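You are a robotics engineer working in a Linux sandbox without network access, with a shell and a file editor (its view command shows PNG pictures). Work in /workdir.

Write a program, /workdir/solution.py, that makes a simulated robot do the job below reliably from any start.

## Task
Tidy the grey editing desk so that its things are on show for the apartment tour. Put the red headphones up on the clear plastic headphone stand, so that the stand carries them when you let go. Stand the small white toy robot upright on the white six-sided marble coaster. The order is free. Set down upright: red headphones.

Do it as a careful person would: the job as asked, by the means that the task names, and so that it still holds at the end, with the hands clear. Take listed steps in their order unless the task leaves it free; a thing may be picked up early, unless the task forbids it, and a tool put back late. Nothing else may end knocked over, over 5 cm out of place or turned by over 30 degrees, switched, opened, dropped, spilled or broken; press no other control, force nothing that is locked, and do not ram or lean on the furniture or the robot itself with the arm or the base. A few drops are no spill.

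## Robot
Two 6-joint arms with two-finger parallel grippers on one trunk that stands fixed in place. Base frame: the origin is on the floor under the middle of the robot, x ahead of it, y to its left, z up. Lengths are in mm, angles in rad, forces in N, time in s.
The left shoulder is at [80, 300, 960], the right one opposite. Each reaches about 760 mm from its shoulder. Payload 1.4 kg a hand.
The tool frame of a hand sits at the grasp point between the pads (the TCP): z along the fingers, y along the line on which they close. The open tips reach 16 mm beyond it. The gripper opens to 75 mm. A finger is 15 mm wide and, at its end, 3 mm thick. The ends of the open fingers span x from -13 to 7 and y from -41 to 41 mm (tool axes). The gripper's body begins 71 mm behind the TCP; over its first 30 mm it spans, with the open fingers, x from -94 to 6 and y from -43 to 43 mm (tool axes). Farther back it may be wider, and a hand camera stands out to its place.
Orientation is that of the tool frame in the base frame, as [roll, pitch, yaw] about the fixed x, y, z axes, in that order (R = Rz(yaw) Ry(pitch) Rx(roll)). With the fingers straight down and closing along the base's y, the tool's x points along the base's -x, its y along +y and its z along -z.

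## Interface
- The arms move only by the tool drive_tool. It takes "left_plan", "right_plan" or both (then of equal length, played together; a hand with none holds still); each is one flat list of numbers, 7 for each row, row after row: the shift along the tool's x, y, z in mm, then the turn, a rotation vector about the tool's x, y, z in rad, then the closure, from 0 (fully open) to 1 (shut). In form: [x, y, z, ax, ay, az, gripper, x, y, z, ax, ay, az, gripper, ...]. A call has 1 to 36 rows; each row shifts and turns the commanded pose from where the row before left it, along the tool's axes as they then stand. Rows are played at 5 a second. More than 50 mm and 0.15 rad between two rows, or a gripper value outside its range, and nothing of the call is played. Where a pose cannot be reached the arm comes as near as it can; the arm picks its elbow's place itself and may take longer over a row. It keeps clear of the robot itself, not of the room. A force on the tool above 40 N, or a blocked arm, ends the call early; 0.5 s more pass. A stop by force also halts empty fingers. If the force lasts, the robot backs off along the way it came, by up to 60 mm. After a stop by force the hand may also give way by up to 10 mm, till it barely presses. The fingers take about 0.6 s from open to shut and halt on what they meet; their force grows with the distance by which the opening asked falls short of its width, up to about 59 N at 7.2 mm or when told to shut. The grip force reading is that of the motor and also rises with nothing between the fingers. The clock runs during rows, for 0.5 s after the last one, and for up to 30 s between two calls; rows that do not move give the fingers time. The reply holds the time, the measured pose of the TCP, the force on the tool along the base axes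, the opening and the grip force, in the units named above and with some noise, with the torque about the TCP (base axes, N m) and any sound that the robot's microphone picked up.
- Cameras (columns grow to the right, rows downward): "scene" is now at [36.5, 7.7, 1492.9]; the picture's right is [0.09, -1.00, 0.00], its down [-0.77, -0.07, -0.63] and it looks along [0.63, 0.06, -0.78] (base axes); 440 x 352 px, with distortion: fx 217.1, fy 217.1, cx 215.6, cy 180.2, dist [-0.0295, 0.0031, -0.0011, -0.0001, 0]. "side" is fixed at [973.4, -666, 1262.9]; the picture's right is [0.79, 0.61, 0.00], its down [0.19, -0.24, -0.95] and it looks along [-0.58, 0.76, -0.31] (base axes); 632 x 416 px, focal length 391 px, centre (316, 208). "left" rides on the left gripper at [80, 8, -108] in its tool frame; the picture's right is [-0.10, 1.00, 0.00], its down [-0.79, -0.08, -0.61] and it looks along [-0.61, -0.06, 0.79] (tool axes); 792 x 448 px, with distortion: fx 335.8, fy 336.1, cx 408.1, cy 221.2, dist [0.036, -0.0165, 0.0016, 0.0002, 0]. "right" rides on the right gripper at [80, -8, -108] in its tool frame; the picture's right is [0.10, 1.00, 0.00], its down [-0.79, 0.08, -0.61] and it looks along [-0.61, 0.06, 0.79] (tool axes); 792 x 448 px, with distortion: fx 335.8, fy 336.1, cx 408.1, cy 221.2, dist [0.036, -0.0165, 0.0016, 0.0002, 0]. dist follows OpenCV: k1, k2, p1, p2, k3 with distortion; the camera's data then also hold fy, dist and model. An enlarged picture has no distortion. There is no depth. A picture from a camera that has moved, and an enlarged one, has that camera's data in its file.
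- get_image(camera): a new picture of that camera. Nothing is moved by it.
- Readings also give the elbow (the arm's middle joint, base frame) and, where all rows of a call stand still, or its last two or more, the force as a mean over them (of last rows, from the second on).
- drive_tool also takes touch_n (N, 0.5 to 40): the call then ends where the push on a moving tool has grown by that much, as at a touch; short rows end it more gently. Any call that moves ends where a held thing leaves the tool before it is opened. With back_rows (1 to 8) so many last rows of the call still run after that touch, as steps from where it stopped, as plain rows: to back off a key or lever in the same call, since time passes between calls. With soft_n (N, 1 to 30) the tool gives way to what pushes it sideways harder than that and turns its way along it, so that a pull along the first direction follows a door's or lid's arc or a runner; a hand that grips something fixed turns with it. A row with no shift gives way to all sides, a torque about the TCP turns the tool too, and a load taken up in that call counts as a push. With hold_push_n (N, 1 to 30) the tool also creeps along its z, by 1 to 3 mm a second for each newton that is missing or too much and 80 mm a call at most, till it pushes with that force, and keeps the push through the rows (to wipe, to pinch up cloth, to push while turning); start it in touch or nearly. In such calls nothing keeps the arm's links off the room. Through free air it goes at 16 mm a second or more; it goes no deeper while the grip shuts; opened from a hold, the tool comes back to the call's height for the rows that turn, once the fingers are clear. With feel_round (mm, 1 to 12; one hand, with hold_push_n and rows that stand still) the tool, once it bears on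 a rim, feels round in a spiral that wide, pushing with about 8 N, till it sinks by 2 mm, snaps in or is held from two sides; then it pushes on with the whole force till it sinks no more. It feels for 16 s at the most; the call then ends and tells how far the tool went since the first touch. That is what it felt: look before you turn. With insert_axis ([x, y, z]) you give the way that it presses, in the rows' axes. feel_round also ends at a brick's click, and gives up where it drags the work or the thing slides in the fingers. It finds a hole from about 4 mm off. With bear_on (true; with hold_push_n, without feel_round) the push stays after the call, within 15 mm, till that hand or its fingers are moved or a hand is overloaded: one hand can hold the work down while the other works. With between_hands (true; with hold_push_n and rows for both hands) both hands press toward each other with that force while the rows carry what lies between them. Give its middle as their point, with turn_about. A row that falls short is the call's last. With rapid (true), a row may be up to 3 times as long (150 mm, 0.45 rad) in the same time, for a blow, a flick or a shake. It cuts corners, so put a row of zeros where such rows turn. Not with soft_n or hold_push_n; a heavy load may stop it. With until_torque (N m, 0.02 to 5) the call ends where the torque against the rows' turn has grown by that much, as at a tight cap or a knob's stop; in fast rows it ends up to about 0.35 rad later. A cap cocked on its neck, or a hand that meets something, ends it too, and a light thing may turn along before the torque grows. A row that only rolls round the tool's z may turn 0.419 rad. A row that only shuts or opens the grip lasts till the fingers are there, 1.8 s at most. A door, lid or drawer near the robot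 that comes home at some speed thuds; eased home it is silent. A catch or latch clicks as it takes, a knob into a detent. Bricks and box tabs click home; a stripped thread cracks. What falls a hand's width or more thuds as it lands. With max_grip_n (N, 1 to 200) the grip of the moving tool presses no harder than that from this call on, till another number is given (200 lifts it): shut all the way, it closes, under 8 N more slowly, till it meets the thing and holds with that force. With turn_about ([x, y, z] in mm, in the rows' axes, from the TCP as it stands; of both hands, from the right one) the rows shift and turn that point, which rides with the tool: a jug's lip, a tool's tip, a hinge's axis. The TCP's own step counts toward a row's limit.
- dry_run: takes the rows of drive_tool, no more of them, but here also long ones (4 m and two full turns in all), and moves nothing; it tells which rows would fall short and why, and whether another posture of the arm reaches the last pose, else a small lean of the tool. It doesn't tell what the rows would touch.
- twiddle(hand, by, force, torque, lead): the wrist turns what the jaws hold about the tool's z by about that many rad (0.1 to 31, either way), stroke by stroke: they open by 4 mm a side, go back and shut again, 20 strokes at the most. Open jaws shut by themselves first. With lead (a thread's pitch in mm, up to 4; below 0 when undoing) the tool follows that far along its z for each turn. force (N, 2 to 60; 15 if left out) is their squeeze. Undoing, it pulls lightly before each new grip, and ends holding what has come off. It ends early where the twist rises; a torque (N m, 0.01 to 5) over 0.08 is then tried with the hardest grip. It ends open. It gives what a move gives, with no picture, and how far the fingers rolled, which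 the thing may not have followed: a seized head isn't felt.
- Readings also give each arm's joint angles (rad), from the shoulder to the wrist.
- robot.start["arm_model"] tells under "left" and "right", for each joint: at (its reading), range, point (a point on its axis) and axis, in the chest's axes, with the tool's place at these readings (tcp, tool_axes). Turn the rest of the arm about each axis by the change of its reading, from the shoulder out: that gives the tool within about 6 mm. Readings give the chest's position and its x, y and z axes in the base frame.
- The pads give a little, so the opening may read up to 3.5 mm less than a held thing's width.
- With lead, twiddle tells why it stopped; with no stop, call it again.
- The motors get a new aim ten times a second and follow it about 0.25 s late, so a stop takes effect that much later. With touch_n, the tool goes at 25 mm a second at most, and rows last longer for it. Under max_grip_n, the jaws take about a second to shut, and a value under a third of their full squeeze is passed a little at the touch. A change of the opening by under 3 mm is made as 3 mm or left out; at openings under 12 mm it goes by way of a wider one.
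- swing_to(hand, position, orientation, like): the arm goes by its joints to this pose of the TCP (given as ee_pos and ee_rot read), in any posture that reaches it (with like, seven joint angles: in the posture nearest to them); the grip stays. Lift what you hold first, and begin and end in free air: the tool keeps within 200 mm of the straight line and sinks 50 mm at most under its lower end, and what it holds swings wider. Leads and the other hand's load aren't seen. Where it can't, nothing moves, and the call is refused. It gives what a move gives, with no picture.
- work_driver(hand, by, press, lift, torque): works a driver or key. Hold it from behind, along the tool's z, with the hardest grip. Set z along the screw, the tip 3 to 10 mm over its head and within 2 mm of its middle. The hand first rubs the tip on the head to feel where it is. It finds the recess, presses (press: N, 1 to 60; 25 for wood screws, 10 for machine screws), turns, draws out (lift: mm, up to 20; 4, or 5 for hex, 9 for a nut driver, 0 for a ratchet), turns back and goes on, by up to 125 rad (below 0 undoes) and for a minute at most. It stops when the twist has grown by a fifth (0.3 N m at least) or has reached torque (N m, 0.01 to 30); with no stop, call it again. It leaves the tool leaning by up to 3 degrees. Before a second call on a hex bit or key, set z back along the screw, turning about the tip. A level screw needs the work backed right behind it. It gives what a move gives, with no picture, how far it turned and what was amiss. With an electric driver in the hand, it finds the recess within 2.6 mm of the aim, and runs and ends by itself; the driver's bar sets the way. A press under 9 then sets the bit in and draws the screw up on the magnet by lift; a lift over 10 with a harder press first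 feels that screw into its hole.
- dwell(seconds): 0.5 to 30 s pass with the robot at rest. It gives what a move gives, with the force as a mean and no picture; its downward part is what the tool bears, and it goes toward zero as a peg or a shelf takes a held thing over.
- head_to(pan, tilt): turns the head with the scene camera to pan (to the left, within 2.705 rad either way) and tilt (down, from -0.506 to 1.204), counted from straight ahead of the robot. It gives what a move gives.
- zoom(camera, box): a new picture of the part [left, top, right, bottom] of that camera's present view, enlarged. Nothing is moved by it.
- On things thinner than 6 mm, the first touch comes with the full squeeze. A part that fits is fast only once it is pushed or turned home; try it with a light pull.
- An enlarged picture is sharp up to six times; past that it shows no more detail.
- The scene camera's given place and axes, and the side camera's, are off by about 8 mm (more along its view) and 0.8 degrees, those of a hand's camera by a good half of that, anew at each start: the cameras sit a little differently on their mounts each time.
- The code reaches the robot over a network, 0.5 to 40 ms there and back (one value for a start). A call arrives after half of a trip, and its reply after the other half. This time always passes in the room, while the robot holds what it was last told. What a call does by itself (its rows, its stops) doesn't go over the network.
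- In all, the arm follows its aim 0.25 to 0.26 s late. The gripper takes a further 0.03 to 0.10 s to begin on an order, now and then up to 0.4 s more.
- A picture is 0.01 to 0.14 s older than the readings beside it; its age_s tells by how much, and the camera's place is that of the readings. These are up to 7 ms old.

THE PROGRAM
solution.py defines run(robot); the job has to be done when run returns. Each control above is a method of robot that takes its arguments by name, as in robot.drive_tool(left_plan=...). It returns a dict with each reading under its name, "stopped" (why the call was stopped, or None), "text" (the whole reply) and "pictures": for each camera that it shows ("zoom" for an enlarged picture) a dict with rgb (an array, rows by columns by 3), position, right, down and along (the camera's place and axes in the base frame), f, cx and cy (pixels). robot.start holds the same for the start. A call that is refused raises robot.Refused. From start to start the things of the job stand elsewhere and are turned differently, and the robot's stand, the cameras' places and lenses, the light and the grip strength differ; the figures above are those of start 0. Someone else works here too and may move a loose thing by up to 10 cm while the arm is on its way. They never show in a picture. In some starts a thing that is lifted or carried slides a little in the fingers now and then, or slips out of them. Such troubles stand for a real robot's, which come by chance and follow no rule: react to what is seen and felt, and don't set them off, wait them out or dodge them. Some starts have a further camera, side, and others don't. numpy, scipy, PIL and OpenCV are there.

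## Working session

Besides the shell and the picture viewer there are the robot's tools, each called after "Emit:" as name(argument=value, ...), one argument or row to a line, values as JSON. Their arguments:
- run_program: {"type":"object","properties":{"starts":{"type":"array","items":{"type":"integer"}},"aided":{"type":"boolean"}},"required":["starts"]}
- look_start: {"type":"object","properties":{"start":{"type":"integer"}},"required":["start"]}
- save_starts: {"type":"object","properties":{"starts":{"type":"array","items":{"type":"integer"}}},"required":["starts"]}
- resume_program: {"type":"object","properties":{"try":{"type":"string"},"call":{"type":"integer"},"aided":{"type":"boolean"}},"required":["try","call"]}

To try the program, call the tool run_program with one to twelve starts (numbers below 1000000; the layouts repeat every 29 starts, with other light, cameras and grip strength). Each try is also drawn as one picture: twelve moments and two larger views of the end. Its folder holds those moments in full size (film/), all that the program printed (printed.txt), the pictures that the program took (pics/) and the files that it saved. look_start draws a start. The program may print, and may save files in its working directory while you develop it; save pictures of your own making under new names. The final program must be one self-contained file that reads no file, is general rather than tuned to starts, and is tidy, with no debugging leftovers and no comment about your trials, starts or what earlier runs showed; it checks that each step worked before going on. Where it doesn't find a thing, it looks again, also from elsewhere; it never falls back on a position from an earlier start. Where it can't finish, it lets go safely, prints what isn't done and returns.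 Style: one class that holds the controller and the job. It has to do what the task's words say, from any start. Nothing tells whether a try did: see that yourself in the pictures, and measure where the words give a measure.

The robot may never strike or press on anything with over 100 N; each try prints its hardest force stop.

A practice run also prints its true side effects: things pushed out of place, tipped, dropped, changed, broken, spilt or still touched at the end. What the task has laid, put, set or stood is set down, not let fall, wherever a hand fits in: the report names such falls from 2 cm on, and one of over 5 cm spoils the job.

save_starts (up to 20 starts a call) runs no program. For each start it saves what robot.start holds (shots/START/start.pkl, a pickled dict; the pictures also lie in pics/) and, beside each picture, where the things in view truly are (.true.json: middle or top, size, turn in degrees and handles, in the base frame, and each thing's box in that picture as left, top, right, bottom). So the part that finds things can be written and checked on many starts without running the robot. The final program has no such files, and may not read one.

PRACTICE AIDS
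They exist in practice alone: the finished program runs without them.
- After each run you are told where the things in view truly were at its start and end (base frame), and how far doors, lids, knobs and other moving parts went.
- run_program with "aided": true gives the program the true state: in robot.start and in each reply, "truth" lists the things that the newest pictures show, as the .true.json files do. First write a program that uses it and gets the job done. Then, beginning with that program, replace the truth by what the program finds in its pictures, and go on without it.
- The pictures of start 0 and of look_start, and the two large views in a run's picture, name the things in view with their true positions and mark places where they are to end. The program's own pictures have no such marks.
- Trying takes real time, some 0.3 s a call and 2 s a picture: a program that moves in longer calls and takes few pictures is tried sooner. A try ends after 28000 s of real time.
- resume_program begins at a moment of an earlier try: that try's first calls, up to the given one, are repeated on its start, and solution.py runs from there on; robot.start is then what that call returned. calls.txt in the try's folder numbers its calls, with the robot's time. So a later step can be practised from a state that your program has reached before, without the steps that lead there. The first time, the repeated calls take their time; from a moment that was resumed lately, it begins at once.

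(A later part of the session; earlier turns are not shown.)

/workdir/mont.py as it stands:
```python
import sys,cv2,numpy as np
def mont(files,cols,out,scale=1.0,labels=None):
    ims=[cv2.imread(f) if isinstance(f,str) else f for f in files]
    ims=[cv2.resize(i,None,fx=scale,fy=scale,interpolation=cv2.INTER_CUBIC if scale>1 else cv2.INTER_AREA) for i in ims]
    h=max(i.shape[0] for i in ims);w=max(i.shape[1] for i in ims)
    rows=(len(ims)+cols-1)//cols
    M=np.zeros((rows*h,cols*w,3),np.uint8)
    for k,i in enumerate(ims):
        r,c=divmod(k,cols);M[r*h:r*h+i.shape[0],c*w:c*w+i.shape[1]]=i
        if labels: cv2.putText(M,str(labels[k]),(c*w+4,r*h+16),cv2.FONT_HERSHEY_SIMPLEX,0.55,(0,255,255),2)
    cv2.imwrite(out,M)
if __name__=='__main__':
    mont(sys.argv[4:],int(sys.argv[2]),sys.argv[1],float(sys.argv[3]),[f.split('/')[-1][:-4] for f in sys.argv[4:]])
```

```bash
cd /workdir && cat mc2.py; P=runs/027_start0/pics; ls $P | grep -E "^(1[0-3])[0-9]_left.png" | tr '\n' ' '
```

```text
from mock import *
import collections
from multiprocessing import Pool
what=sys.argv[1];N_=int(sys.argv[2])
def one(seed):
    rng=np.random.default_rng(seed)
    while True:
        n=int(rng.integers(29));m=M(n)
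        if what=='toy':m.things['headphones']=pose(m.things['stand'][:3,3]+HUNG*Z,turn(Z,80))
        a,b=m.things[what][:3,3],m.things[BASES[what]][:3,3]
        p=a+rng.uniform(0,1)**2*(b-a)+rng.normal(0,110 if what=='toy' else 60,3)
        k=rng.choice(range(1,9),p=[.35,.35]+[.05]*6) if what=='toy' else rng.integers(2)
        axes,height,_=RESTS[what][k if what=='toy' else 0]
        T=pose(m.grounded(what,p[None])[0]+height*Z,turn(Z,rng.uniform(0,360))@axes)
        P=apply(T,np.concatenate([p[0] for p in SHAPES[what]]));r=apply(inverse(m.room),P);c=apply(inverse(m.room),T[:3,3])
        if c[1]<DESK_FRONT+20 or c[0]>DESK_END-20 or c[1]>720:continue
        if c[2]>850 and (c[1]<RISER_FRONT+15 or c[0]>RISER_END-15):continue
        others=as_obstacles([(FURNITURE[1:]+FARTHER_FURNITURE,m.room)]+[(SHAPES[o],X_) for o,X_ in m.things.items() if o!=what])
        if clearance(np.c_[P+(0,0,5),np.zeros(len(P))],others)<0:continue
        break
    m.things[what]=T;t=time.time()
    try:m.job(what)
    except RuntimeError as e:m.out+=' !! %s'%e
    bad='!!' in m.out or 'NOGOAL' in m.out
    return c,apply(inverse(m.room),apply(T,40*Z)),k,bad,m.out,time.time()-t
with Pool(2) as pool:R_=pool.map(one,range(N_),1)
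im=np.full((650,900,3),255,np.uint8);px=lambda p:(int(p[0]+100),int(800-p[1]))
for pts,*_ in FURNITURE+FARTHER_FURNITURE:cv2.polylines(im,[cv2.convexHull(np.array([px(p) for p in pts]))],True,(150,150,150))
for c,h,k,bad,out,t in R_:
    col=(0,0,255) if bad and 'no hand' in out else (255,0,255) if bad else (0,160,255) if 'STOP' in out else (0,160,0)
    cv2.arrowedLine(im,px(2*c-h),px(h),col,1 if k>2 else 2,cv2.LINE_AA,tipLength=.25)
cv2.imwrite('v/cover.png',im)
print('bad',np.mean([r[3] for r in R_]),'stop',np.mean(['STOP' in r[4] for r in R_]),'time',np.mean([r[5] for r in R_]),max(r[5] for r in R_))
for i,r in enumerate(R_):
    if r[3] and 'no hand' not in r[4]:print(i,r[0],r[4][-200:])
102_left.png 105_left.png 109_left.png 112_left.png 115_left.png 119_left.png 122_left.png 125_left.png 129_left.png 132_left.png 135_left.png 139_left.png 
```

```bash
cd /workdir && export OMP_NUM_THREADS=1 OPENBLAS_NUM_THREADS=1; timeout 550 python mc2.py headphones 160; cp v/cover.png v/cover_h.png; P=runs/027_start0/pics; python mont.py v/a.png 3 0.6 $P/109_left.png $P/112_left.png $P/115_left.png $P/119_left.png $P/122_left.png $P/125_left.png
```

```text
bad 0.14375 stop 0.34375 time 1.1236832663416862 5.721930980682373
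19 [641.6 351.1 795. ]  right g19 STOP 0.7s | 266/266 0.0s cost 0.4 az 76 off 382 tilt 101 !! the right arm finds no free way
28 [701.2 337.3 795. ]  right g4 STOP 0.6s | 262/262 0.0s cost 0.9 az 103 off 435 tilt 101 !! the right arm finds no free way
34 [647.4 351.4 795. ]  right g19 STOP 0.7s | 275/275 0.0s cost 1.0 az 76 off 354 tilt 101 !! the right arm finds no free way
42 [618.  259.2 795. ]  right g14 STOP 0.5s | 247/247 0.0s cost 1.4 az -8 off 432 tilt 101 !! the right arm finds no free way
50 [656.5 244.2 795. ]  right g25 0.2s | 462/460 0.2s cost 6.0 az -25 off 0 tilt 0 yaw 75>75 lift 28 !! the right arm finds no free way
96 [622.5 209.  795. ]  right g5 STOP 0.4s | 223/223 0.0s cost 0.6 az -32 off 303 tilt 101 !! the right arm finds no free way
116 [703.8 267.3 795. ]  right g15 0.6s | 506/506 0.0s cost 7.2 az -8 off 0 tilt 0 yaw 81>81 lift 28 !! the right arm finds no free way
118 [664.6 338.5 795. ]  right g4 STOP 0.5s | 289/289 0.0s cost 1.0 az 103 off 415 tilt 101 !! the right arm finds no free way
143 [643.1 284.8 795. ]  right g1 0.2s | 551/551 0.0s cost 2.7 az -15 off 0 tilt 0 yaw 79>79 lift 28 !! the right arm finds no free way
```

View /workdir/v/cover_h.png

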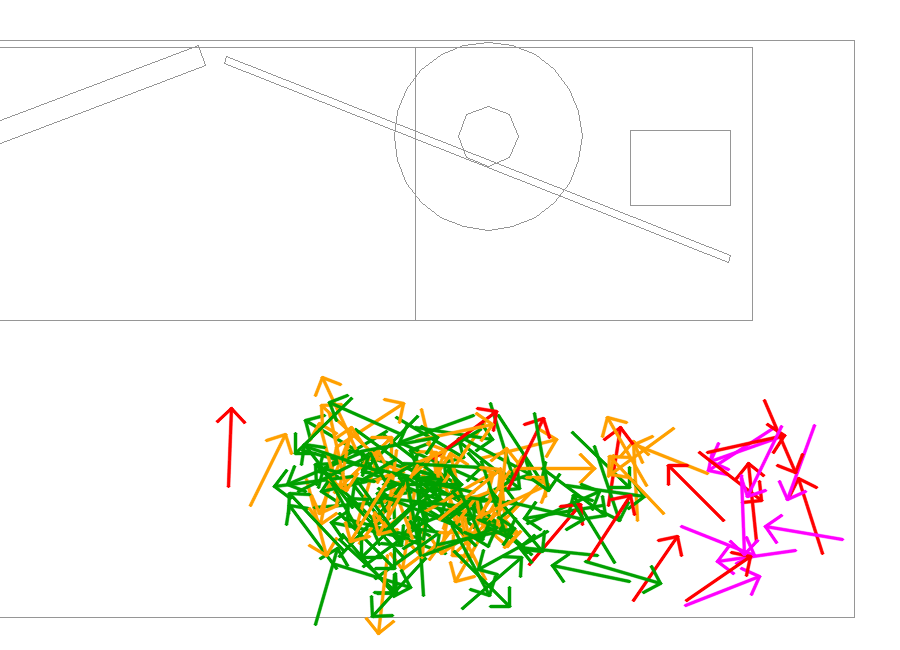

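View /workdir/v/a.png

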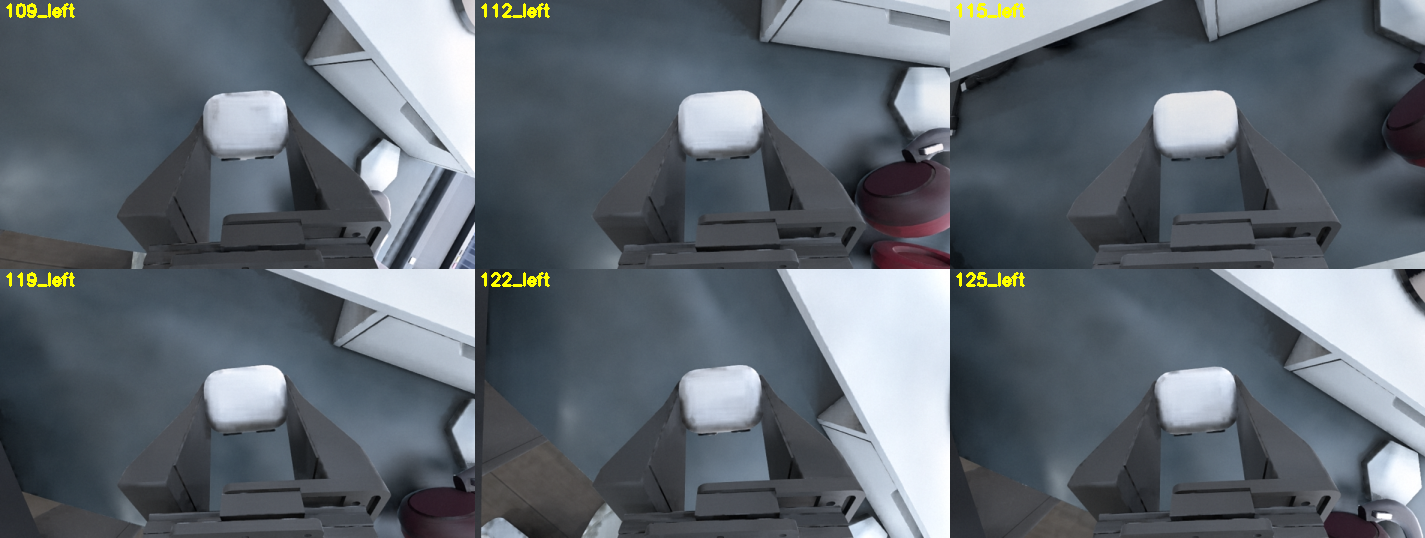

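```bash
cd /workdir && ls && wc -l src/*.py && cat build.sh
```

```text
__pycache__
aided_v1.py
build.sh
bundle.py
d.sh
data.py
dev.py
e1.py
e2.py
ed.py
fingers.pkl
kin.py
lay.py
mc.py
mc2.py
mc_none.txt
mock.py
mont.py
phones.pkl
pics
room.pkl
runs
shapes_dev.py
shots
show.py
solution.py
src
src_015
src_019
src_024
st1.py
st2.py
st3.py
st4.py
st5.py
st6.py
st7.py
stand.pkl
start0
summ.py
summ2.py
t1.py
t10.py
t11.py
t12.py
t13.py
t14.py
t15.py
t16.py
t17.py
t18.py
t19.py
t2.py
t20.py
t21.py
t22.py
t3.py
t4.py
t5.py
t6.py
t7.py
t8.py
t9.py
tl.py
toy.pkl
u1.py
u2.py
u3.py
u4.py
util.py
v
wide.py
  128 src/a_geometry.py
   90 src/b_shapes.py
    6 src/blind.py
   15 src/body.py
  210 src/c_vision.py
  196 src/d_arm.py
    8 src/droptest.py
  789 src/e_controller.py
   23 src/inject.py
   27 src/inject2.py
   36 src/moved.py
   57 src/z_dev.py
 1585 total
#!/bin/bash
# build.sh [dev]
cd /workdir
python - "$1" <<'P'
import sys,glob
t=[open(f).read().strip('\n') for f in sorted(glob.glob('src/[a-e]_*.py'))]
s=open('src/head.txt').read()+t[0]+'\n\n\n'+'\n\n\n'.join(t[1:])+'\n'
if sys.argv[1]: s+='\n\n'+open('src/z_dev.py').read()
if sys.argv[1] not in('','dev'): s+='\n\n'+open('src/%s.py'%sys.argv[1]).read()
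open('solution.py','w').write(s)
P
python -m py_compile solution.py && wc -l solution.py
```

```bash
cd /workdir && cat src/e_controller.py | head -520
```

```text
# ---------------------------------------------------------------- the job
BASES = {"headphones": "stand", "toy": "coaster"}
SQUEEZE = {"headphones": 200, "toy": 30}
RELEASE_GAP = {"headphones": 56, "toy": OPEN}
FACES = {"headphones": [pose()], "toy": [pose(), pose(axes=turn(Z, 180))]}    # turns that look much alike
HEAD_TURNS = [(-0.1, 0.85), (0.15, 0.8), (-0.3, 0.95)]
PARKS = {"left": pose((330, 330, 980), pointing(5, 60)), "right": pose((335, -295, 970), pointing(0, 60))}
LOOKOUTS = {"right": pose((380, -220, 1030), pointing(40, 70)), "left": pose((350, 150, 1040), pointing(0, 70))}
HUNG = 25       # the middle of the hung headphones above that of the stand
STOOD = 53.5    # the middle of the standing toy above that of the coaster
LIFTS = 28, 55, 85    # the heights at which the band may pass over the stand's plate
CROWN, SLOT = 95 * Z, -95 * Z    # on the headphones: under the band's top, and between the cups
# Points on or under each thing that the head camera should see at the end, and how much that counts.
WATCHED = {"headphones": (SURFACES["headphones"], 12), "toy": (ring(-STOOD * Z, 54 * X, 54 * Y, 24), 4)}
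FIRM, LOOSE, IN_HAND = (20, 20, 2, 1.5, 1.5, 10), (15, 15, 10, 8, 8, 10), (6, 6, 6, 4, 4, 4)
FAINT, SEEN, PLAIN = 0.4, 0.55, 0.7    # shares of its edges by which a thing is likely, seen, beyond doubt
SEEN_CLOSE_UP = {"headphones": 0.35, "toy": 0.45}
SLIPPED = "the load slipped out of the fingers"


class DeskTidier:
    """Hangs the headphones on their stand and stands the toy on its coaster.

    All poses are in the frame of the head camera, levelled by the furniture. A step that does not
    work out raises RuntimeError; the job then gets its hands clear, looks again and starts anew."""

    def __init__(self, robot):
        self.robot, self.reading = robot, robot.start
        chest = pose(robot.start["chest position"], np.array(robot.start["chest axes"]).T)
        self.arms = {hand: as_arm(robot.start["arm_model"][hand], chest, side) for hand, side in SIDES.items()}
        self.aim = {hand: self.read(hand) for hand in SIDES}
        self.closure = dict.fromkeys(SIDES, 0.0)
        self.lean = {hand: pose() for hand in SIDES}
        self.bias = np.zeros(3)
        self.mounts = {camera: (pose(), 0.0) for camera in ("scene", *SIDES)}
        self.scene = self.room = None
        self.things = {}
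        self.hand = self.held = self.grip = None
        self.is_base_seen = False
        self.meant, self.mishaps = pose(), []

    # ------------------------------------------------------------ readings

    def call(self, control, **arguments):
        try:
            reply = getattr(self.robot, control)(**arguments)
        except self.robot.Refused as refusal:
            raise RuntimeError(f"{control} was refused: {refusal}") from refusal
        if "left_ee_pos" in reply:
            self.reading = reply
        return reply

    def read(self, hand):
        axes = Rotation.from_euler("xyz", self.reading[hand + "_ee_rot"]).as_matrix()
        return pose(self.reading[hand + "_ee_pos"], axes)

    def as_seen(self, hand, T):
        """A pose as the motors read it, put right by what the cameras have shown."""
        return shifted(T @ self.lean[hand], self.bias)

    def tool(self, hand):
        return self.as_seen(hand, self.read(hand))

    def as_read(self, hand, T):
        return shifted(T, -self.bias) @ inverse(self.lean[hand])

    def joints(self, hand):
        return np.array(self.reading[hand + "_joint angles"])[JOINTS]

    def gap(self, hand):
        return self.reading[hand + "_finger_gap"]

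    def load(self):
        return self.tool(self.hand) @ self.grip

    def arm_parts(self, hand):
        return arm_shape(self.arms[hand], self.joints(hand), self.tool(hand), self.gap(hand))

    # ------------------------------------------------------------ moving

    def drive(self, hand, poses, relax=False, **options):
        """Plays a row for each pose. The command keeps the lead over the soft arm that it has now;
        with relax, that lead fades out."""
        aims, lead = [self.aim[hand]], difference(self.aim[hand], self.read(hand))
        for k, T in enumerate(poses):
            aim = moved(self.as_read(hand, T), lead * (max(0, 0.75 - k / 4) if relax else 1))
            aims += path_through([aims[-1], within_reach(self.arms[hand], aim)], spacing=38)[1:]
        steps = [difference(inverse(A) @ B, pose()) for A, B in zip(aims, aims[1:])]
        for first in range(0, len(steps), 36):
            rows = [float(v) for step in steps[first:first + 36] for v in (*step, self.closure[hand])]
            reply = self.call("drive_tool", **{hand + "_plan": rows}, **options)
            short = re.search(r"out of reach.*?row (\d+)", reply["text"])
            played = int(short[1]) if short else len(rows) // 7
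            self.aim[hand] = self.read(hand) if reply["stopped"] else aims[first + played]
            if self.held and (self.gap(self.hand) < 4 or "left the tool" in reply["text"]):
                self.held = None
                raise RuntimeError(SLIPPED)
            if reply["stopped"] or played < len(rows) // 7:
                raise RuntimeError(f"the {hand} arm was stopped: {reply['stopped'] or 'out of reach'}")
            if np.linalg.norm(reply[hand + "_moment"]) > 1.2:
                raise RuntimeError(f"the {hand} hand has met something")

    def pivot(self):
        return pose(self.grip[:3, 3]) if self.held else pose()

    def glide(self, hand, goal, speed=15, relax=False):
        self.drive(hand, paced(path_through([self.tool(hand), goal], self.pivot()), speed), relax)

    def settle(self, hand, goal, tolerance, speed=15):
        """Goes straight to a pose and makes up for sag and friction. Gives the distance left."""
        for _ in range(4):
            self.glide(hand, goal, speed)
            left = np.linalg.norm(((self.tool(hand) - goal) @ self.pivot())[:3, 3])
            if left < tolerance:
                break
        return left

    def set_fingers(self, hand, closure, **options):
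        self.closure[hand] = closure
        self.drive(hand, [self.tool(hand)] * 4, **options)

    def placed(self, *without):
        return [(SHAPES[name], T) for name, T in self.things.items() if name not in without]

    def obstacles(self, hand, without=None):
        other = [part(p, "plain") for p, in self.arm_parts(next(h for h in SIDES if h != hand))]
        fixed = [(FURNITURE + FARTHER_FURNITURE, self.room), (TRUNK, pose(self.bias)), (other, pose())]
        return as_obstacles(self.placed(without) + fixed)

    def room_at(self, hand, T, obstacles):
        """How far the arm and its load keep from the obstacles; minus infinity if out of reach."""
        q = solve(self.arms[hand], self.as_read(hand, T), 0.02)
        if q is None:
            return -np.inf
        balls = arm_balls(self.arms[hand], q, T, self.gap(hand))
        if self.held:
            balls = np.r_[balls, surface_balls(self.held, T @ self.grip)]
        return clearance(balls, obstacles)

    def detours(self, hand, start, goal):
        """Lists of poses from start to goal, the short ones that keep a load low over the desk first."""
        arm, chance, found = self.arms[hand], np.random.default_rng(0), []
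        first, last = self.joints(hand), solve(arm, self.as_read(hand, goal), 0)
        for k in range(400):
            size, vias = 10 + k / 3, []
            for share in ((0.5,), (0.3, 0.7))[k % 2]:
                T = between(start, goal, share, self.pivot())
                if k % 4 > 1 and last is not None:
                    T = self.as_seen(hand, forward(arm, first + share * (last - first))[0])
                vias.append(moved(T, chance.normal(0, 1, 6) * size / (1, 1, 1, 350, 350, 350)))
            _, depth, height = apply(inverse(self.room), [(T @ self.pivot())[:3, 3] for T in vias]).T
            risk = height.max() / 2 + 2 * max(0, DESK_FRONT + 90 - depth.min())
            found.append((milestones([start, *vias, goal])[-1] + bool(self.held) * risk, [start, *vias, goal]))
        return [poses for _, poses in cheapest_first(found)]

    def route(self, hand, goal):
        """A free path to a pose. It may begin and end near things, as long as it draws away."""
        start, obstacles = self.tool(hand), self.obstacles(hand)
        first, last = (self.room_at(hand, T, obstacles) - 3 for T in (start, goal))

        def is_free(poses, margin):
            if any(self.room_at(hand, T, obstacles) < min(margin, first, last) for T in poses[1:-1]):
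                return False
            path = path_through(poses, self.pivot())
            along = milestones(path)
            needed = np.minimum(max(first, -10) + 0.2 * along, last + 0.2 * (along[-1] - along))
            return all(self.room_at(hand, path[k], obstacles) > min(margin, needed[k])
                       for k in sorted(range(1, len(path)), key=lambda k: k % 4))

        if last > -3 and is_free([start, goal], 25):
            return path_through([start, goal], self.pivot())
        for margin, poses in itertools.product((25, 12), self.detours(hand, start, goal) if last > -3 else ()):
            if is_free(poses, margin):
                return path_through(poses, self.pivot())
        raise RuntimeError(f"the {hand} arm finds no free way")

    def travel(self, hand, goal):
        self.drive(hand, paced(self.route(hand, goal), 32), relax=True)
        if apart(self.tool(hand), goal) > 45:
            self.aim[hand] = self.read(hand)
            raise RuntimeError(f"the {hand} arm did not arrive")

    # ------------------------------------------------------------ looking

    def scene_view(self, points=None):
        """A view from the head without the arms, enlarged round these points if any are given."""
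        if points is None:
            picture = self.call("get_image", camera="scene")["pictures"]["scene"]
        else:
            pixels, size = project(self.scene, pose(), points), np.array(self.scene["open"].shape[::-1])
            half = np.clip(np.ptp(pixels, axis=0) / 2 + 8, size / 12, size / 2)
            middle = np.clip((pixels.min(0) + pixels.max(0)) / 2, half, size - half)
            box = [int(v) for v in (*(middle - half), *(middle + half))]
            picture = self.call("zoom", camera="scene", box=box)["pictures"]["zoom"]
        view = as_view(picture)
        view["camera"] = view["camera"] @ self.mounts["scene"][0]
        for hand in SIDES:
            view = covered(view, self.arm_parts(hand), pose(), view["f"] / 80)
        return view

    def close_view(self, *placed):
        return self.scene_view(np.concatenate([apply(T, p[0]) for name, T in placed for p in SHAPES[name]]))

    def hand_view(self, hand):
        """A view from a hand. The open fingers in it show how the camera sits on its mount."""
        view = as_view(self.call("get_image", camera=hand)["pictures"][hand])
        given = inverse(self.read(hand)) @ view["camera"]
        if self.gap(hand) > OPEN - 5:
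            upper = dict(view, camera=given, open=view["open"] * (np.arange(len(view["open"])) < 320)[:, None])
            guesses = [(pose(z * Z), lattice(X, Y, 12, 1.5)) for z in (-6, -2, 2, 6)]
            fingers, score = search(fingers_shape(self.gap(hand)), upper, guesses, (4, 4, 4, 0.5, 0.5, 0.5), 3)
            if score > max(0.5, self.mounts[hand][1]):
                self.mounts[hand] = inverse(given) @ inverse(fingers) @ given, score
        view["camera"] = self.tool(hand) @ given @ self.mounts[hand][0]
        return covered(view, gripper_shape(self.gap(hand)), self.tool(hand), 5)

    def find_room(self):
        """Finds the desk and the monitor on it, and levels the head camera by them."""
        guesses = [(pose(axes=turn(Z, a)), lattice(X, Y, 180, 8)) for a in np.arange(-63, -26, 1.5)]
        for pan, nod in HEAD_TURNS:
            self.call("head_to", pan=pan, tilt=nod)
            view = self.scene_view()
            found, score = search(FURNITURE, view, guesses, (30, 30, 12, 1, 1, 3), 1, 4, 500)
            if score > 0.5:
                self.room = pose((*found[:2, 3], 0), turn(Z, heading(found[:3, 0])))
                self.scene = dict(view, camera=self.room @ inverse(found) @ view["camera"])
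                self.mounts["scene"] = inverse(view["camera"]) @ self.scene["camera"], score
                return
        raise RuntimeError("the desk can't be made out")

    def grounded(self, name, points):
        """These points, put down on what lies under them."""
        x, y, _ = apply(inverse(self.room), points).T
        level = np.where((y > RISER_FRONT) & (x < RISER_END), RISER, DESK)
        level[np.hypot(x - FOOT_MIDDLE[0], y - FOOT_MIDDLE[1]) < FOOT_RADIUS] = FOOT
        if name == "toy" and "coaster" in self.things:
            level[np.linalg.norm(points[:, :2] - self.things["coaster"][:2, 3], axis=1) < 52] = DESK + 11
        return np.c_[points[:, :2], level]

    def rested(self, name, T):
        """The resting pose that is close to this pose, or None."""
        for axes, height, _ in RESTS[name]:
            up, place = T[:3, :3] @ axes[2], self.grounded(name, T[None, :3, 3])[0] + height * Z
            if up[2] > math.cos(math.radians(9)) and abs(place[2] - T[2, 3]) < 22:
                return pose(place, Rotation.from_rotvec(np.cross(up, Z)).as_matrix() @ T[:3, :3])
        return None

    def without_others(self, view, name, near=None):
        """The view with the other things left out; if a place is given, only those in front of it."""
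        placed = {**self.things, **({self.held: self.load()} if self.held else {})}
        eye = view["camera"][:3, 3]
        for other in set(BASES) & set(placed) - {name}:
            if near is None or np.linalg.norm(placed[other][:3, 3] - eye) < np.linalg.norm(near - eye) + 60:
                view = covered(view, SHAPES[other], placed[other], view["f"] / 250)
        return view

    def seek(self, name, view, patches):
        """Looks for a thing over some patches of spots, first in the likeliest ways to lie."""
        def guesses(rests):
            return [(pose(height * Z, turn(Z, yaw) @ axes), spots)
                    for axes, height, yaws in rests for yaw in yaws for spots in patches]

        rests = RESTS[name]
        rounds = [(guesses(rests[:1]), FIRM), (guesses(rests[1:]), FIRM)]
        if name == "headphones" and "stand" in self.things:
            hook = self.things["stand"][:3, 3] + HUNG * Z
            rounds.append(([(pose(hook, turn(Z, heading(hook) + yaw)), lattice(X, Y, 24, 4))
                            for yaw in range(0, 181, 6)], LOOSE))
        if name in LEANS:
            rounds.append((guesses(rests[:1] + LEANS[name]), LOOSE))
        best = None, 0.0
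        for tried, spread in rounds:
            T, score = search(SHAPES[name], view, tried, spread, count=70)
            if score > best[1] + 0.04 * (spread is LOOSE):
                best = T, score
            if best[1] > PLAIN:
                break
        return best

    def confirm(self, name, near, view=None):
        """Looks closely for a thing near a pose, and notes where it is if it's there."""
        view = self.without_others(view or self.close_view((name, near)), name, near[:3, 3])
        rested = self.rested(name, near)
        T, score = fit(SHAPES[name], *((near, view, LOOSE) if rested is None else (rested, view, FIRM)))
        if score < PLAIN or name == "toy":
            other = self.seek(name, view, [self.grounded(name, near[:3, 3] + lattice(X, Y, 24, 3))])
            if other[1] > score + 0.02:
                T, score = other
        if score > SEEN:
            self.things[name] = T
        return score > SEEN

    def outlooks(self):
        """Views of the desk: all of it, its parts, and then from the hands."""
        for xs in ((100, DESK_END), (-60, 300), (200, 550), (450, DESK_END)):
            yield self.scene_view(apply(self.room, span(xs, (DESK_FRONT, 640), (DESK, RISER + 60))))
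        for hand in () if self.held else LOOKOUTS:
            with contextlib.suppress(RuntimeError):
                self.travel(hand, self.as_seen(hand, LOOKOUTS[hand]))
                view = self.hand_view(hand)
                self.clear_hands()
                yield view

    def locate(self, name):
        """Finds a thing where it was last seen, or else anywhere on the desk."""
        if name in self.things and self.confirm(name, self.things[name]):
            return
        self.things.pop(name, None)
        grid = np.mgrid[-60:DESK_END:5, DESK_FRONT:700:5, 0:1].reshape(3, -1).T
        spots = self.grounded(name, apply(self.room, grid))
        for view in self.outlooks():
            shown = spots[in_sight(view, project(view, pose(), spots + 30 * Z))]
            T, score = self.seek(name, self.without_others(view, name), np.array_split(shown, 3))
            if score > FAINT and self.confirm(name, T):
                return
            if score > PLAIN:
                self.things[name] = T
                return
        raise RuntimeError(f"the {name} can't be found")

    def sight(self, hand, name, doubt, trust):
        """Sees a thing from a hand, up to doubt (mm) from its known place. What it is off by goes to
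        put the hand's pose right if it is less than trust. Tells whether that was so."""
        view, known = self.hand_view(hand), self.things[name]
        heights = range(-42, 43, 7) if doubt > 20 else (-5, 0, 5)
        guesses = [(shifted(turned(known @ face, Z, yaw, known[:3, 3]), z * Z), lattice(X, Y, doubt, 3))
                   for face in FACES[name] for yaw in (-14, -7, 0, 7, 14) for z in heights]
        T, score = search(SHAPES[name], view, guesses, (15, 15, 15, 4, 4, 6), 3, 10)
        if score < SEEN_CLOSE_UP[name] or abs(T[2, 3] - known[2, 3]) > heights[-1] + 15:
            raise RuntimeError(f"the hand's camera misses the {name}")
        stayed, in_hand = np.linalg.norm((T - known)[:2, 3]) < trust, inverse(self.tool(hand)) @ T
        rested = self.rested(name, pose((*(known if stayed else T)[:2, 3], known[2, 3]), T[:3, :3]))
        if rested is not None:
            lean = Rotation.from_matrix((inverse(self.read(hand)) @ rested @ inverse(in_hand))[:3, :3])
            is_steady = rested[2, :3] @ RESTS[name][0][0][2] > 0.99
            if is_steady and lean.magnitude() < 0.16:
                self.lean[hand] = pose(axes=lean.as_matrix())
            self.bias += (rested - self.tool(hand) @ in_hand)[:3, 3] * (stayed, stayed, 1)
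        self.things[name] = self.tool(hand) @ in_hand
        return stayed

    def check_grip(self, view):
        """Measures how the held thing sits in the fingers: it may have slid, swung or twisted in them."""
        tool, load = self.tool(self.hand), self.load()
        x, y, z, middle = tool[:3].T
        if self.held == "toy":
            view, factor, shifts = self.hand_view(self.hand), 4, lattice(x, z, 26, 2)
        else:
            factor, shifts = 2, lattice(*view["camera"][:3, :2].T, 32, 4)
        swung = [turned(load, y, angle, middle) for angle in range(-48, 49, 6)]
        twisted = (turned(T, axis, angle, middle)
                   for T in swung[2:-2:2] for axis in (x, z) for angle in (-36, -24, -12, 12, 24, 36))
        best = fit(SHAPES[self.held], load, view, IN_HAND, 5)
        for poses in (swung, twisted):
            found = search(SHAPES[self.held], view, [(T, shifts) for T in poses], IN_HAND, factor)
            best = found if found[1] > best[1] + 0.04 else best
            if best[1] > SEEN:
                break
        if best[1] < FAINT:
            raise RuntimeError(f"the {self.held} can't be made out in the hand")
        self.grip = inverse(tool) @ best[0]

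    def watch(self):
        """Looks again at the held thing and at its base. Gives how far either has shifted."""
        base = BASES[self.held]
        grip, stood = self.grip, self.things[base]
        view = self.close_view((base, stood), *[(self.held, self.load())] * (self.held == "headphones"))
        self.check_grip(view)
        self.is_base_seen = self.confirm(base, stood, view)
        if not self.is_base_seen:
            view = self.without_others(view, base, stood[:3, 3])
            if in_sight(view, project(view, stood, outline(SHAPES[base], stood, view, 100)[0])).mean() > 0.45:
                raise RuntimeError(f"the {base} is gone from its place")
        return max(apart(grip, self.grip) / 2, np.linalg.norm((self.things[base] - stood)[:3, 3]))

    def hidden(self, points, hand, T, load=np.zeros((0, 4))):
        """The share of these points that an arm with its hand at T hides from the head camera."""
        arm = self.arms[hand]
        balls = np.r_[arm_balls(arm, solve(arm, self.as_read(hand, T), 0), T, 30), load]
        return hidden_share(self.scene["camera"][:3, 3], points, balls)

    def look_for_base(self):
        """Takes the held thing out of the head camera's way, over the desk, and finds its base again."""
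        hand, base, places = self.hand, BASES[self.held], []
        around, obstacles = self.things[base][:3, 3] + lattice(X, Y, 100, 25), self.obstacles(hand)
        for shift in lattice(X, Y, 360, 40):
            T = shifted(self.tool(hand), shift)
            load = surface_balls(self.held, T @ self.grip)
            if self.room_at(hand, T, obstacles) > 15:
                brink = max(0, DESK_FRONT + 40 - apply(inverse(self.room), load[:, :3])[:, 1].min())
                hidden = self.hidden(around, hand, T, load + (0, 0, 0, 10))
                places.append((np.linalg.norm(shift) + 4 * brink + 600 * hidden, T))
        if places:
            self.travel(hand, cheapest_first(places)[0][1])
        self.locate(base)

    # ------------------------------------------------------------ planning

    def reaches(self, hand, T):
        return solve(self.arms[hand], self.as_read(hand, T), 0.07) is not None

    def effort(self, hand, poses, gaps, obstacles):
        """The cost of having the hand at these poses; infinite if one is out of reach or too tight."""
        if not all(self.reaches(hand, T) for T in poses):
            return np.inf
        arm, cost = self.arms[hand], 0
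        for T, gap in zip(poses, gaps):
            q = solve(arm, self.as_read(hand, T), 0)
            balls = arm_balls(arm, q, T, gap)
            free = min(clearance(balls[:6], obstacles) + 6, clearance(balls[6:], obstacles))
            if free < 6:
                return np.inf
            cost = max(cost, strain(arm, self.as_read(hand, T), q) + 5 * max(0, 1 - free / 25) ** 2)
        return cost + 3 * sum(any(apart(T, mishap) < 30 for T in poses) for mishap in self.mishaps)

    def approach(self, hand, G):
        """The poses that lead to a grasp. The far ones lean toward the arm if it can't reach them."""
        left = turn(Z, heading(G[:3, 3] - self.arms[hand]["points"][0]))[:, 1]
        poses = []
        for place, leans in (((30, 0, -130), (0, 10, 20, 30)), ((0, 0, -70), (0, 8, 16)), ((0, 0, -38), (0,))):
            tried = [turned(G @ pose(place), left, -lean, G[:3, 3]) for lean in leans]
            poses.append(next((T for T in tried if self.reaches(hand, T)), tried[0]))
        return poses + [G]

    def takings(self, T, ways, obstacles):
        """Those ways (cost, hand, grasp, opening) by which a thing at T can be taken, best first."""
        found = []
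        for cost, hand, grasp, opening in ways:
            if self.reaches(hand, T @ grasp):
                poses = self.approach(hand, T @ grasp) + [shifted(T @ grasp, 30 * Z)]
                cost += self.effort(hand, poses, [OPEN] * 4 + [opening], obstacles[hand])
                found.append((cost, hand, grasp, opening))
        return cheapest_first(way for way in found if way[0] < np.inf)

    def hangings(self, hand):
        """Ends on the stand: the headphones go in facing the head camera, and then down. Close to
        something else they go in higher, and turn or shift away from it before they go down."""
        hook = self.things["stand"][:3, 3] + HUNG * Z
        facing = heading(hook - self.scene["camera"][:3, 3]) + 90 - 15 * SIDES[hand]
        others = as_obstacles(self.placed("headphones", "stand") + [(FURNITURE[1:], self.room)])

        @functools.lru_cache(None)
        def stage(yaw, back, lift):
            T = pose(hook, turn(Z, facing + yaw)) @ pose((0, back, lift))
            return T, clearance(surface_balls("headphones", T), others)

        for yaw in range(-36, 37, 6):
            for lift, twist, shift in itertools.product(LIFTS, (0, 12, -12, 24, -24, 36, -36), (0, 10, -10)):
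                poses, rooms = zip(*(stage(yaw, back, lift) for back in (105, 50, 0)),
                                   *(stage(yaw + twist, shift, height) for height in (lift, 0)))
                cost = (yaw / 12) ** 2 + (lift - LIFTS[0]) / 30 + abs(twist) / 12 + abs(shift) / 3
                if min(rooms) > 4:
                    yield cost + 12 * max(0, 1 - min(rooms) / 20) ** 2, poses
                if min(rooms) > 20 and shift < 0:
                    break

    def standings(self, hand):
        """Ends on the coaster; those off its middle or a little aslant are for a hand that barely reaches."""
        middle = self.things["coaster"][:3, 3]
        inward = turn(Z, heading(self.arms[hand]["points"][0] - middle))
        insets = [(0, 0, 0), (8, 0, 0), (16, 0, 0), (8, 14, 0), (8, -14, 0)] @ inward.T
        for yaw, tip in itertools.product(range(0, 360, 10), (0 * X, X, -X, Y, -Y)):
            axes = turn(Z, yaw) @ turn(tip, 5)
            for inset in insets:
                goal = pose(middle + STOOD * Z + inset, axes)
                yield np.linalg.norm(inset) / 10 + 5 * tip.any(), (shifted(goal, 40 * Z), goal)

    def ends(self, name, hand):
        """The ways to end on a thing's base, best first: each a cost and the thing's last poses."""
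        return cheapest_first(self.hangings(hand) if name == "headphones" else self.standings(hand))

    def best_end(self, name, hand, grasp, opening, ends, obstacles):
        """The least cost and its poses among these ends for a thing that is held by this grasp."""
        best = np.inf, None
        for cost, poses in ends:
            if cost >= best[0]:
                break
            tools = [T @ grasp for T in (poses[-1], *poses[:-1])]
            gaps = [RELEASE_GAP[name]] + [opening] * len(poses[1:]) + [RELEASE_GAP[name]]
            cost += self.effort(hand, tools + [tools[0] @ pose(-75 * Z)], gaps, obstacles)
            if cost < best[0]:
                T, (points, weight) = poses[len(poses) // 2], WATCHED[name]
                cost += weight * self.hidden(apply(T, points), hand, T @ grasp) ** 2
            if cost < best[0] and clearance(surface_balls(name, poses[0]), obstacles) > 12:
                best = cost, poses
        return best

    def stopovers(self, name, near, rests):
        """The ways to end in one of these rests on a free part of the desk, best first."""
        others, found = as_obstacles(self.placed(name) + [(FURNITURE[1:], self.room)]), []
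        for spot in apply(self.room, span(range(130, 700, 70), ((DESK_FRONT + RISER_FRONT) / 2,), (DESK,))):
            for (number, (axes, height, _)), yaw in itertools.product(enumerate(rests), range(0, 360, 30)):
                stop = pose(spot + height * Z, turn(Z, yaw) @ axes)
                free = clearance(surface_balls(name, stop), others)
                if free > 15:
                    cost = np.linalg.norm(spot - near) / 100 + 3 * min(number, 2) + 100 / free
                    found.append((cost, (shifted(stop, 40 * Z), stop)))
        return cheapest_first(found)

    def finishing_ways(self, name, ways, ends, obstacles):
        """These ways to hold a thing, with the cost of bringing it onto its base added."""
        for cost, hand, grasp, opening in ways:
            cost += self.best_end(name, hand, grasp, opening, ends[hand], obstacles[hand])[0]
            if cost < np.inf:
                yield cost, hand, grasp, opening

    def plan(self, name):
        """The hand, grasp and opening to take a thing with, and a stopover if one grasp won't do."""
        T, obstacles = self.things[name], {hand: self.obstacles(hand, name) for hand in SIDES}
        ends = {hand: self.ends(name, hand) for hand in SIDES}
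        square, rough = ([(cost, hand, grasp, opening) for cost, grasp, opening in grasps[name] for hand in SIDES]
                         for grasps in (GRASPS, ROUGH_GRASPS))
        takings = self.takings(T, square, obstacles)
        plans = [(*way, None) for way in itertools.islice(self.finishing_ways(name, takings, ends, obstacles), 8)]
        if all(plan[0] > 12 for plan in plans):
            takings = takings[:8] + self.takings(T, rough, obstacles)[:8]
            finishers = takings and list(self.finishing_ways(name, square, ends, obstacles))
            for cost, end in self.stopovers(name, T[:3, 3], RESTS[name]) if finishers else ():
                first = self.takings(end[-1], takings, obstacles)
                if first:
```

```bash
cd /workdir && sed -n 520,800p src/e_controller.py
```

```text
                if first:
                    second = self.takings(end[-1], finishers, obstacles)
                    plans.append((cost + first[0][0] + (second[0][0] if second else 100), *first[0][1:], end))
                if sum(plan[0] < 100 for plan in plans) > 20:
                    break
        if not plans:
            raise RuntimeError(f"no hand can take the {name} to the {BASES[name]}")
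        return cheapest_first(plans)[0][1:]

    # ------------------------------------------------------------ handling

    def pick(self, name, hand, grasp, opening):
        """Closes in on a thing in stages, with a look before each, and grips it."""
        self.hand, was = hand, self.things[name]
        self.meant = was @ grasp
        self.travel(hand, self.approach(hand, self.meant)[0])
        still, score = fit(SHAPES[name], was, self.close_view((name, was)), FIRM)
        unmoved = score > FAINT and np.linalg.norm((still - was)[:3, 3]) < 8
        for stage, doubt, trust, tolerance in ((1, 66, 70 if unmoved else 20, 8), (2, 15, 15, 4), (3, 12, 10, 2.5)):
            stayed = self.sight(hand, name, doubt, trust)
            self.meant = min((self.things[name] @ face @ grasp for face in FACES[name]),
                             key=lambda G: apart(G, self.meant))
            poses = self.approach(hand, self.meant)
            if not stayed and (stage == 3 or self.effort(hand, poses, [OPEN] * 4, self.obstacles(hand, name)) > 20):
                raise RuntimeError(f"the {name} must have been moved")
            left = self.settle(hand, poses[stage], tolerance)
        if left > 7:
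            raise RuntimeError(f"the hand does not get to the {name}")
        self.set_fingers(hand, 1.0, max_grip_n=SQUEEZE[name])
        if not 0.65 * opening < self.gap(hand) < opening + 10:
            raise RuntimeError(f"the fingers missed the {name}")
        self.held, self.grip = name, inverse(self.tool(hand)) @ self.things.pop(name)

    def draw_clear(self):
        """Lifts the held thing off what it is on, or takes it back from the stand."""
        hand, load = self.hand, self.load()
        if self.held == "headphones" and tilt(load) < 45 and "stand" in self.things:
            hook = self.things["stand"][:3, 3] + HUNG * Z
            if np.linalg.norm((load[:3, 3] - hook)[:2]) < 70:
                self.settle(hand, shifted(self.tool(hand), (hook[2] + LIFTS[-1] - load[2, 3]) * Z), 8, 10)
                self.glide(hand, shifted(self.tool(hand), 100 * load[:3, 1] * (1, 1, 0)), 10)
        elif self.room_at(hand, self.tool(hand), self.obstacles(hand)) < 15:
            back = -10 * self.tool(hand)[:3, 2] * (1, 1, 0)
            self.settle(hand, shifted(self.tool(hand), 30 * Z + back), 10, 12)

    def come_down(self):
        """Brings what was taken from the riser straight out and then low over the desk, if there is room."""
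        hand, load, obstacles = self.hand, self.load(), self.obstacles(self.hand)
        depth = apply(inverse(self.room), load[:3, 3])[1] - RISER_FRONT
        out = shifted(self.tool(hand), -(depth + 90) * self.room[:3, 1])
        low = shifted(out, (DESK + 32 - surface_balls(self.held, load)[:, 2].min()) * Z)
        path = path_through([self.tool(hand), out, low], self.pivot())
        free = list(itertools.takewhile(lambda T: self.room_at(hand, T, obstacles) > 12, path[1:]))
        if depth > 0 and len(free) > 0.75 * len(path):
            self.drive(hand, paced([path[0], *free], 28))

    def carry(self, ends, look):
        """Takes the held thing to where the best of some ends begins, looking on the way. Gives that end."""
        hand = self.hand
        look()
        self.come_down()
        for _ in range(6):
            grasp = inverse(self.grip)
            _, end = self.best_end(self.held, hand, grasp, self.gap(hand), ends(), self.obstacles(hand))
            if end is None:
                raise RuntimeError(f"the {self.held} can't be put there with this grip")
            self.meant = end[-1] @ grasp
            path = self.route(hand, end[0] @ grasp)
            for leg in np.array_split(path[1:], len(path) // 10 + 1):
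                self.drive(hand, paced([self.tool(hand), *leg], 28))
                if look() > 15:
                    break
            else:
                return end
        raise RuntimeError(f"the {self.held} or the goal kept shifting")

    def lower(self, height):
        """Lowers the held thing till it is carried, which should be at about this height. Friction may
        also halt the arm, most of all at first, so a halt higher up has to last longer to count."""
        start, heights = self.tool(self.hand), [self.load()[2, 3]]
        for _ in range(int((heights[0] - height) / 6) + 16):
            off = (start - self.tool(self.hand))[:2, 3]
            self.glide(self.hand, shifted(self.tool(self.hand), (*off / 2, -6)), 9)
            heights.append(self.load()[2, 3])
            over = heights[-1] - height
            steps = 2 if over < 7 else 5 if heights[-1] < heights[0] - 5 else 8
            if len(heights) > steps and heights[-1 - steps] - heights[-1] < min(2 * steps, 8):
                if over > 28:
                    break
                self.drive(self.hand, [self.tool(self.hand)] * 4, relax=True)
                return
            if over < -28:
                break
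        raise RuntimeError(f"the {self.held} did not come to rest at the right height")

    def let_go(self):
        hand, name = self.hand, self.held
        self.things[name], self.held = self.load(), None
        self.set_fingers(hand, 1 - RELEASE_GAP[name] / OPEN)
        self.glide(hand, shifted(self.tool(hand) @ pose(-75 * Z), 15 * (name == "toy") * Z), relax=True)
        self.closure[hand] = 0.0

    def hang(self, end):
        """Slides the slot between the cups over the stand's post and lowers the band on its plate."""
        def drift():
            return self.things["stand"][:3, 3] + HUNG * Z - (*inside[:2, 3], goal[2, 3])

        *_, inside, above, goal = end
        stages = [inside @ pose(back * Y) for back in (70, 45, 25, 12, 3)]
        for stage in (above, shifted(goal, LIFTS[0] * Z)):
            if apart(stage, stages[-1]) > 5:
                stages.append(stage)
        for number, stage in enumerate(stages):
            for _ in range(7):
                self.glide(self.hand, shifted(stage, drift()) @ inverse(self.grip), 12)
                self.watch()
                if np.linalg.norm(drift()) > 20:
                    raise RuntimeError("the stand has moved")
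                slot, crown = apply(inverse(shifted(stage, drift())) @ self.load(), [SLOT, CROWN])
                if abs(slot[0]) < (3 if 0 < number < 4 else 6) and (abs(crown - CROWN) < (8, 8, 13)).all():
                    break
            else:
                raise RuntimeError("the headphones don't line up with the stand")
        self.lower(goal[2, 3] + drift()[2])
        self.watch()
        if not self.is_on_base("headphones", self.load()):
            raise RuntimeError("the band does not lie on the stand")

    def set_down(self, end, look):
        for _ in range(4):
            self.settle(self.hand, shifted(end[-1], 18 * Z) @ inverse(self.grip), 5, 12)
            if look() < 6:
                break
        if np.linalg.norm((self.load() - end[-1])[:2, 3]) > 20:
            raise RuntimeError(f"the {self.held} did not get to the goal")
        self.lower(end[-1][2, 3])

    def deliver(self):
        """Puts the held thing on its base, and lets go once it is seen to be there."""
        name = self.held
        self.draw_clear()
        for _ in range(2):
            if not self.is_base_seen:
                self.look_for_base()
            end = self.carry(lambda: self.ends(name, self.hand), self.watch)
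            if self.is_base_seen:
                break
        if name == "headphones":
            self.hang(end)
        else:
            self.set_down(end, self.watch)
            self.watch()
            if not self.is_on_base(name, self.load()):
                raise RuntimeError("the toy does not stand on the coaster")
        self.let_go()

    def put_aside(self, stop=None):
        """Sets the held thing down on the desk: at this stopover if it can, else where it is free."""
        def ends():
            rests = RESTS[self.held] + LEANS.get(self.held, [])[:2]
            others = self.stopovers(self.held, self.load()[:3, 3], rests)
            return [(0, stop)] * bool(stop) + [(cost + 20, end) for cost, end in others]

        def look():
            grip = self.grip
            with contextlib.suppress(RuntimeError):
                self.check_grip(self.close_view((self.held, self.load())))
            return apart(grip, self.grip) / 2

        self.draw_clear()
        self.set_down(self.carry(ends, look), look)
        self.let_go()

    def clear_hands(self):
        """Backs the empty hands off whatever they are at and parks them, open, out of the view."""
        for hand in SIDES:
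            park = self.as_seen(hand, PARKS[hand])
            if apart(self.tool(hand), park) < 45:
                continue
            if self.room is None:
                self.drive(hand, paced(path_through(
                    [self.tool(hand), shifted(self.tool(hand), 50 * Z), park], pose()), 30))
            else:
                if self.closure[hand] and self.gap(hand) > 12:
                    self.set_fingers(hand, 0.0)
                back = shifted(self.tool(hand) @ pose(-60 * Z), 15 * Z)
                here, there = (self.room_at(hand, T, self.obstacles(hand)) for T in (self.tool(hand), back))
                if (self.closure[hand] or here < 12) and there > min(here, 12):
                    self.glide(hand, back, relax=True)
                self.closure[hand] = 0.0
                self.travel(hand, park)

    # ------------------------------------------------------------ the whole job

    def is_on_base(self, name, T):
        middle = self.things[BASES[name]][:3, 3]
        if name == "headphones":
            off = apply(T, CROWN) - (middle + HUNG * Z + CROWN)
            return tilt(T) < 20 and np.linalg.norm(off[:2]) < 22 and -15 < off[2] < 20
        off = T[:3, 3] - (middle + STOOD * Z)
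        return tilt(T) < 12 and np.linalg.norm(off[:2]) < 27 and abs(off[2]) < 30

    def survey(self, name):
        """With the hands clear, finds a thing and its base, and what else may be in the way."""
        self.clear_hands()
        if self.room is None:
            self.find_room()
        for other in ("stand", "coaster", *BASES):
            try:
                self.locate(other)
            except RuntimeError:
                if other in (name, BASES[name]):
                    raise
        self.is_base_seen = True

    def see_to(self, name, attempts):
        """Works on one thing till it is seen on its base with the hands clear. Tells if it is."""
        setbacks, picked_at = [], 0
        for attempt in range(attempts + 1):
            try:
                may_go_on = self.held == name and BASES[name] in self.things and len(setbacks) <= picked_at + 1
                if self.held and (attempt == attempts or not may_go_on):
                    self.put_aside()
                if not self.held:
                    self.survey(name)
                    if self.is_on_base(name, self.things[name]):
                        return True
                    if attempt == attempts:
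                        break
                    *way, stop = self.plan(name)
                    self.pick(name, *way)
                    picked_at = len(setbacks)
                    if stop:
                        self.put_aside(stop)
                        continue
                self.deliver()
            except RuntimeError as setback:
                print(f"Setback with the {name}: {setback}.")
                if str(setback) == SLIPPED:
                    continue
                setbacks.append(str(setback))
                self.mishaps.append(self.meant)
                if setbacks[-3:] == setbacks[-1:] * 3:
                    break
        return False

    def give_up(self):
        """Sets down what is still held on whatever lies under it, and gets the hands clear."""
        with contextlib.suppress(RuntimeError):
            if self.held:
                load = self.load()
                lowest = surface_balls(self.held, load)[:, 2].min()
                self.lower(load[2, 3] - lowest + self.grounded(self.held, load[None, :3, 3])[0, 2])
        with contextlib.suppress(RuntimeError):
            if self.held:
                self.let_go()
            self.clear_hands()

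    def work(self):
        for _ in range(3):
            done = {name: self.see_to(name, 10) for name in BASES}
            if all(done.values()) and all(n in self.things and self.is_on_base(n, self.things[n]) for n in BASES):
                break
        self.give_up()
        for name, base in BASES.items():
            print(f"{'Done' if done[name] else 'Not done'}: the {name} on the {base}.")


def run(robot):
    DeskTidier(robot).work()
```

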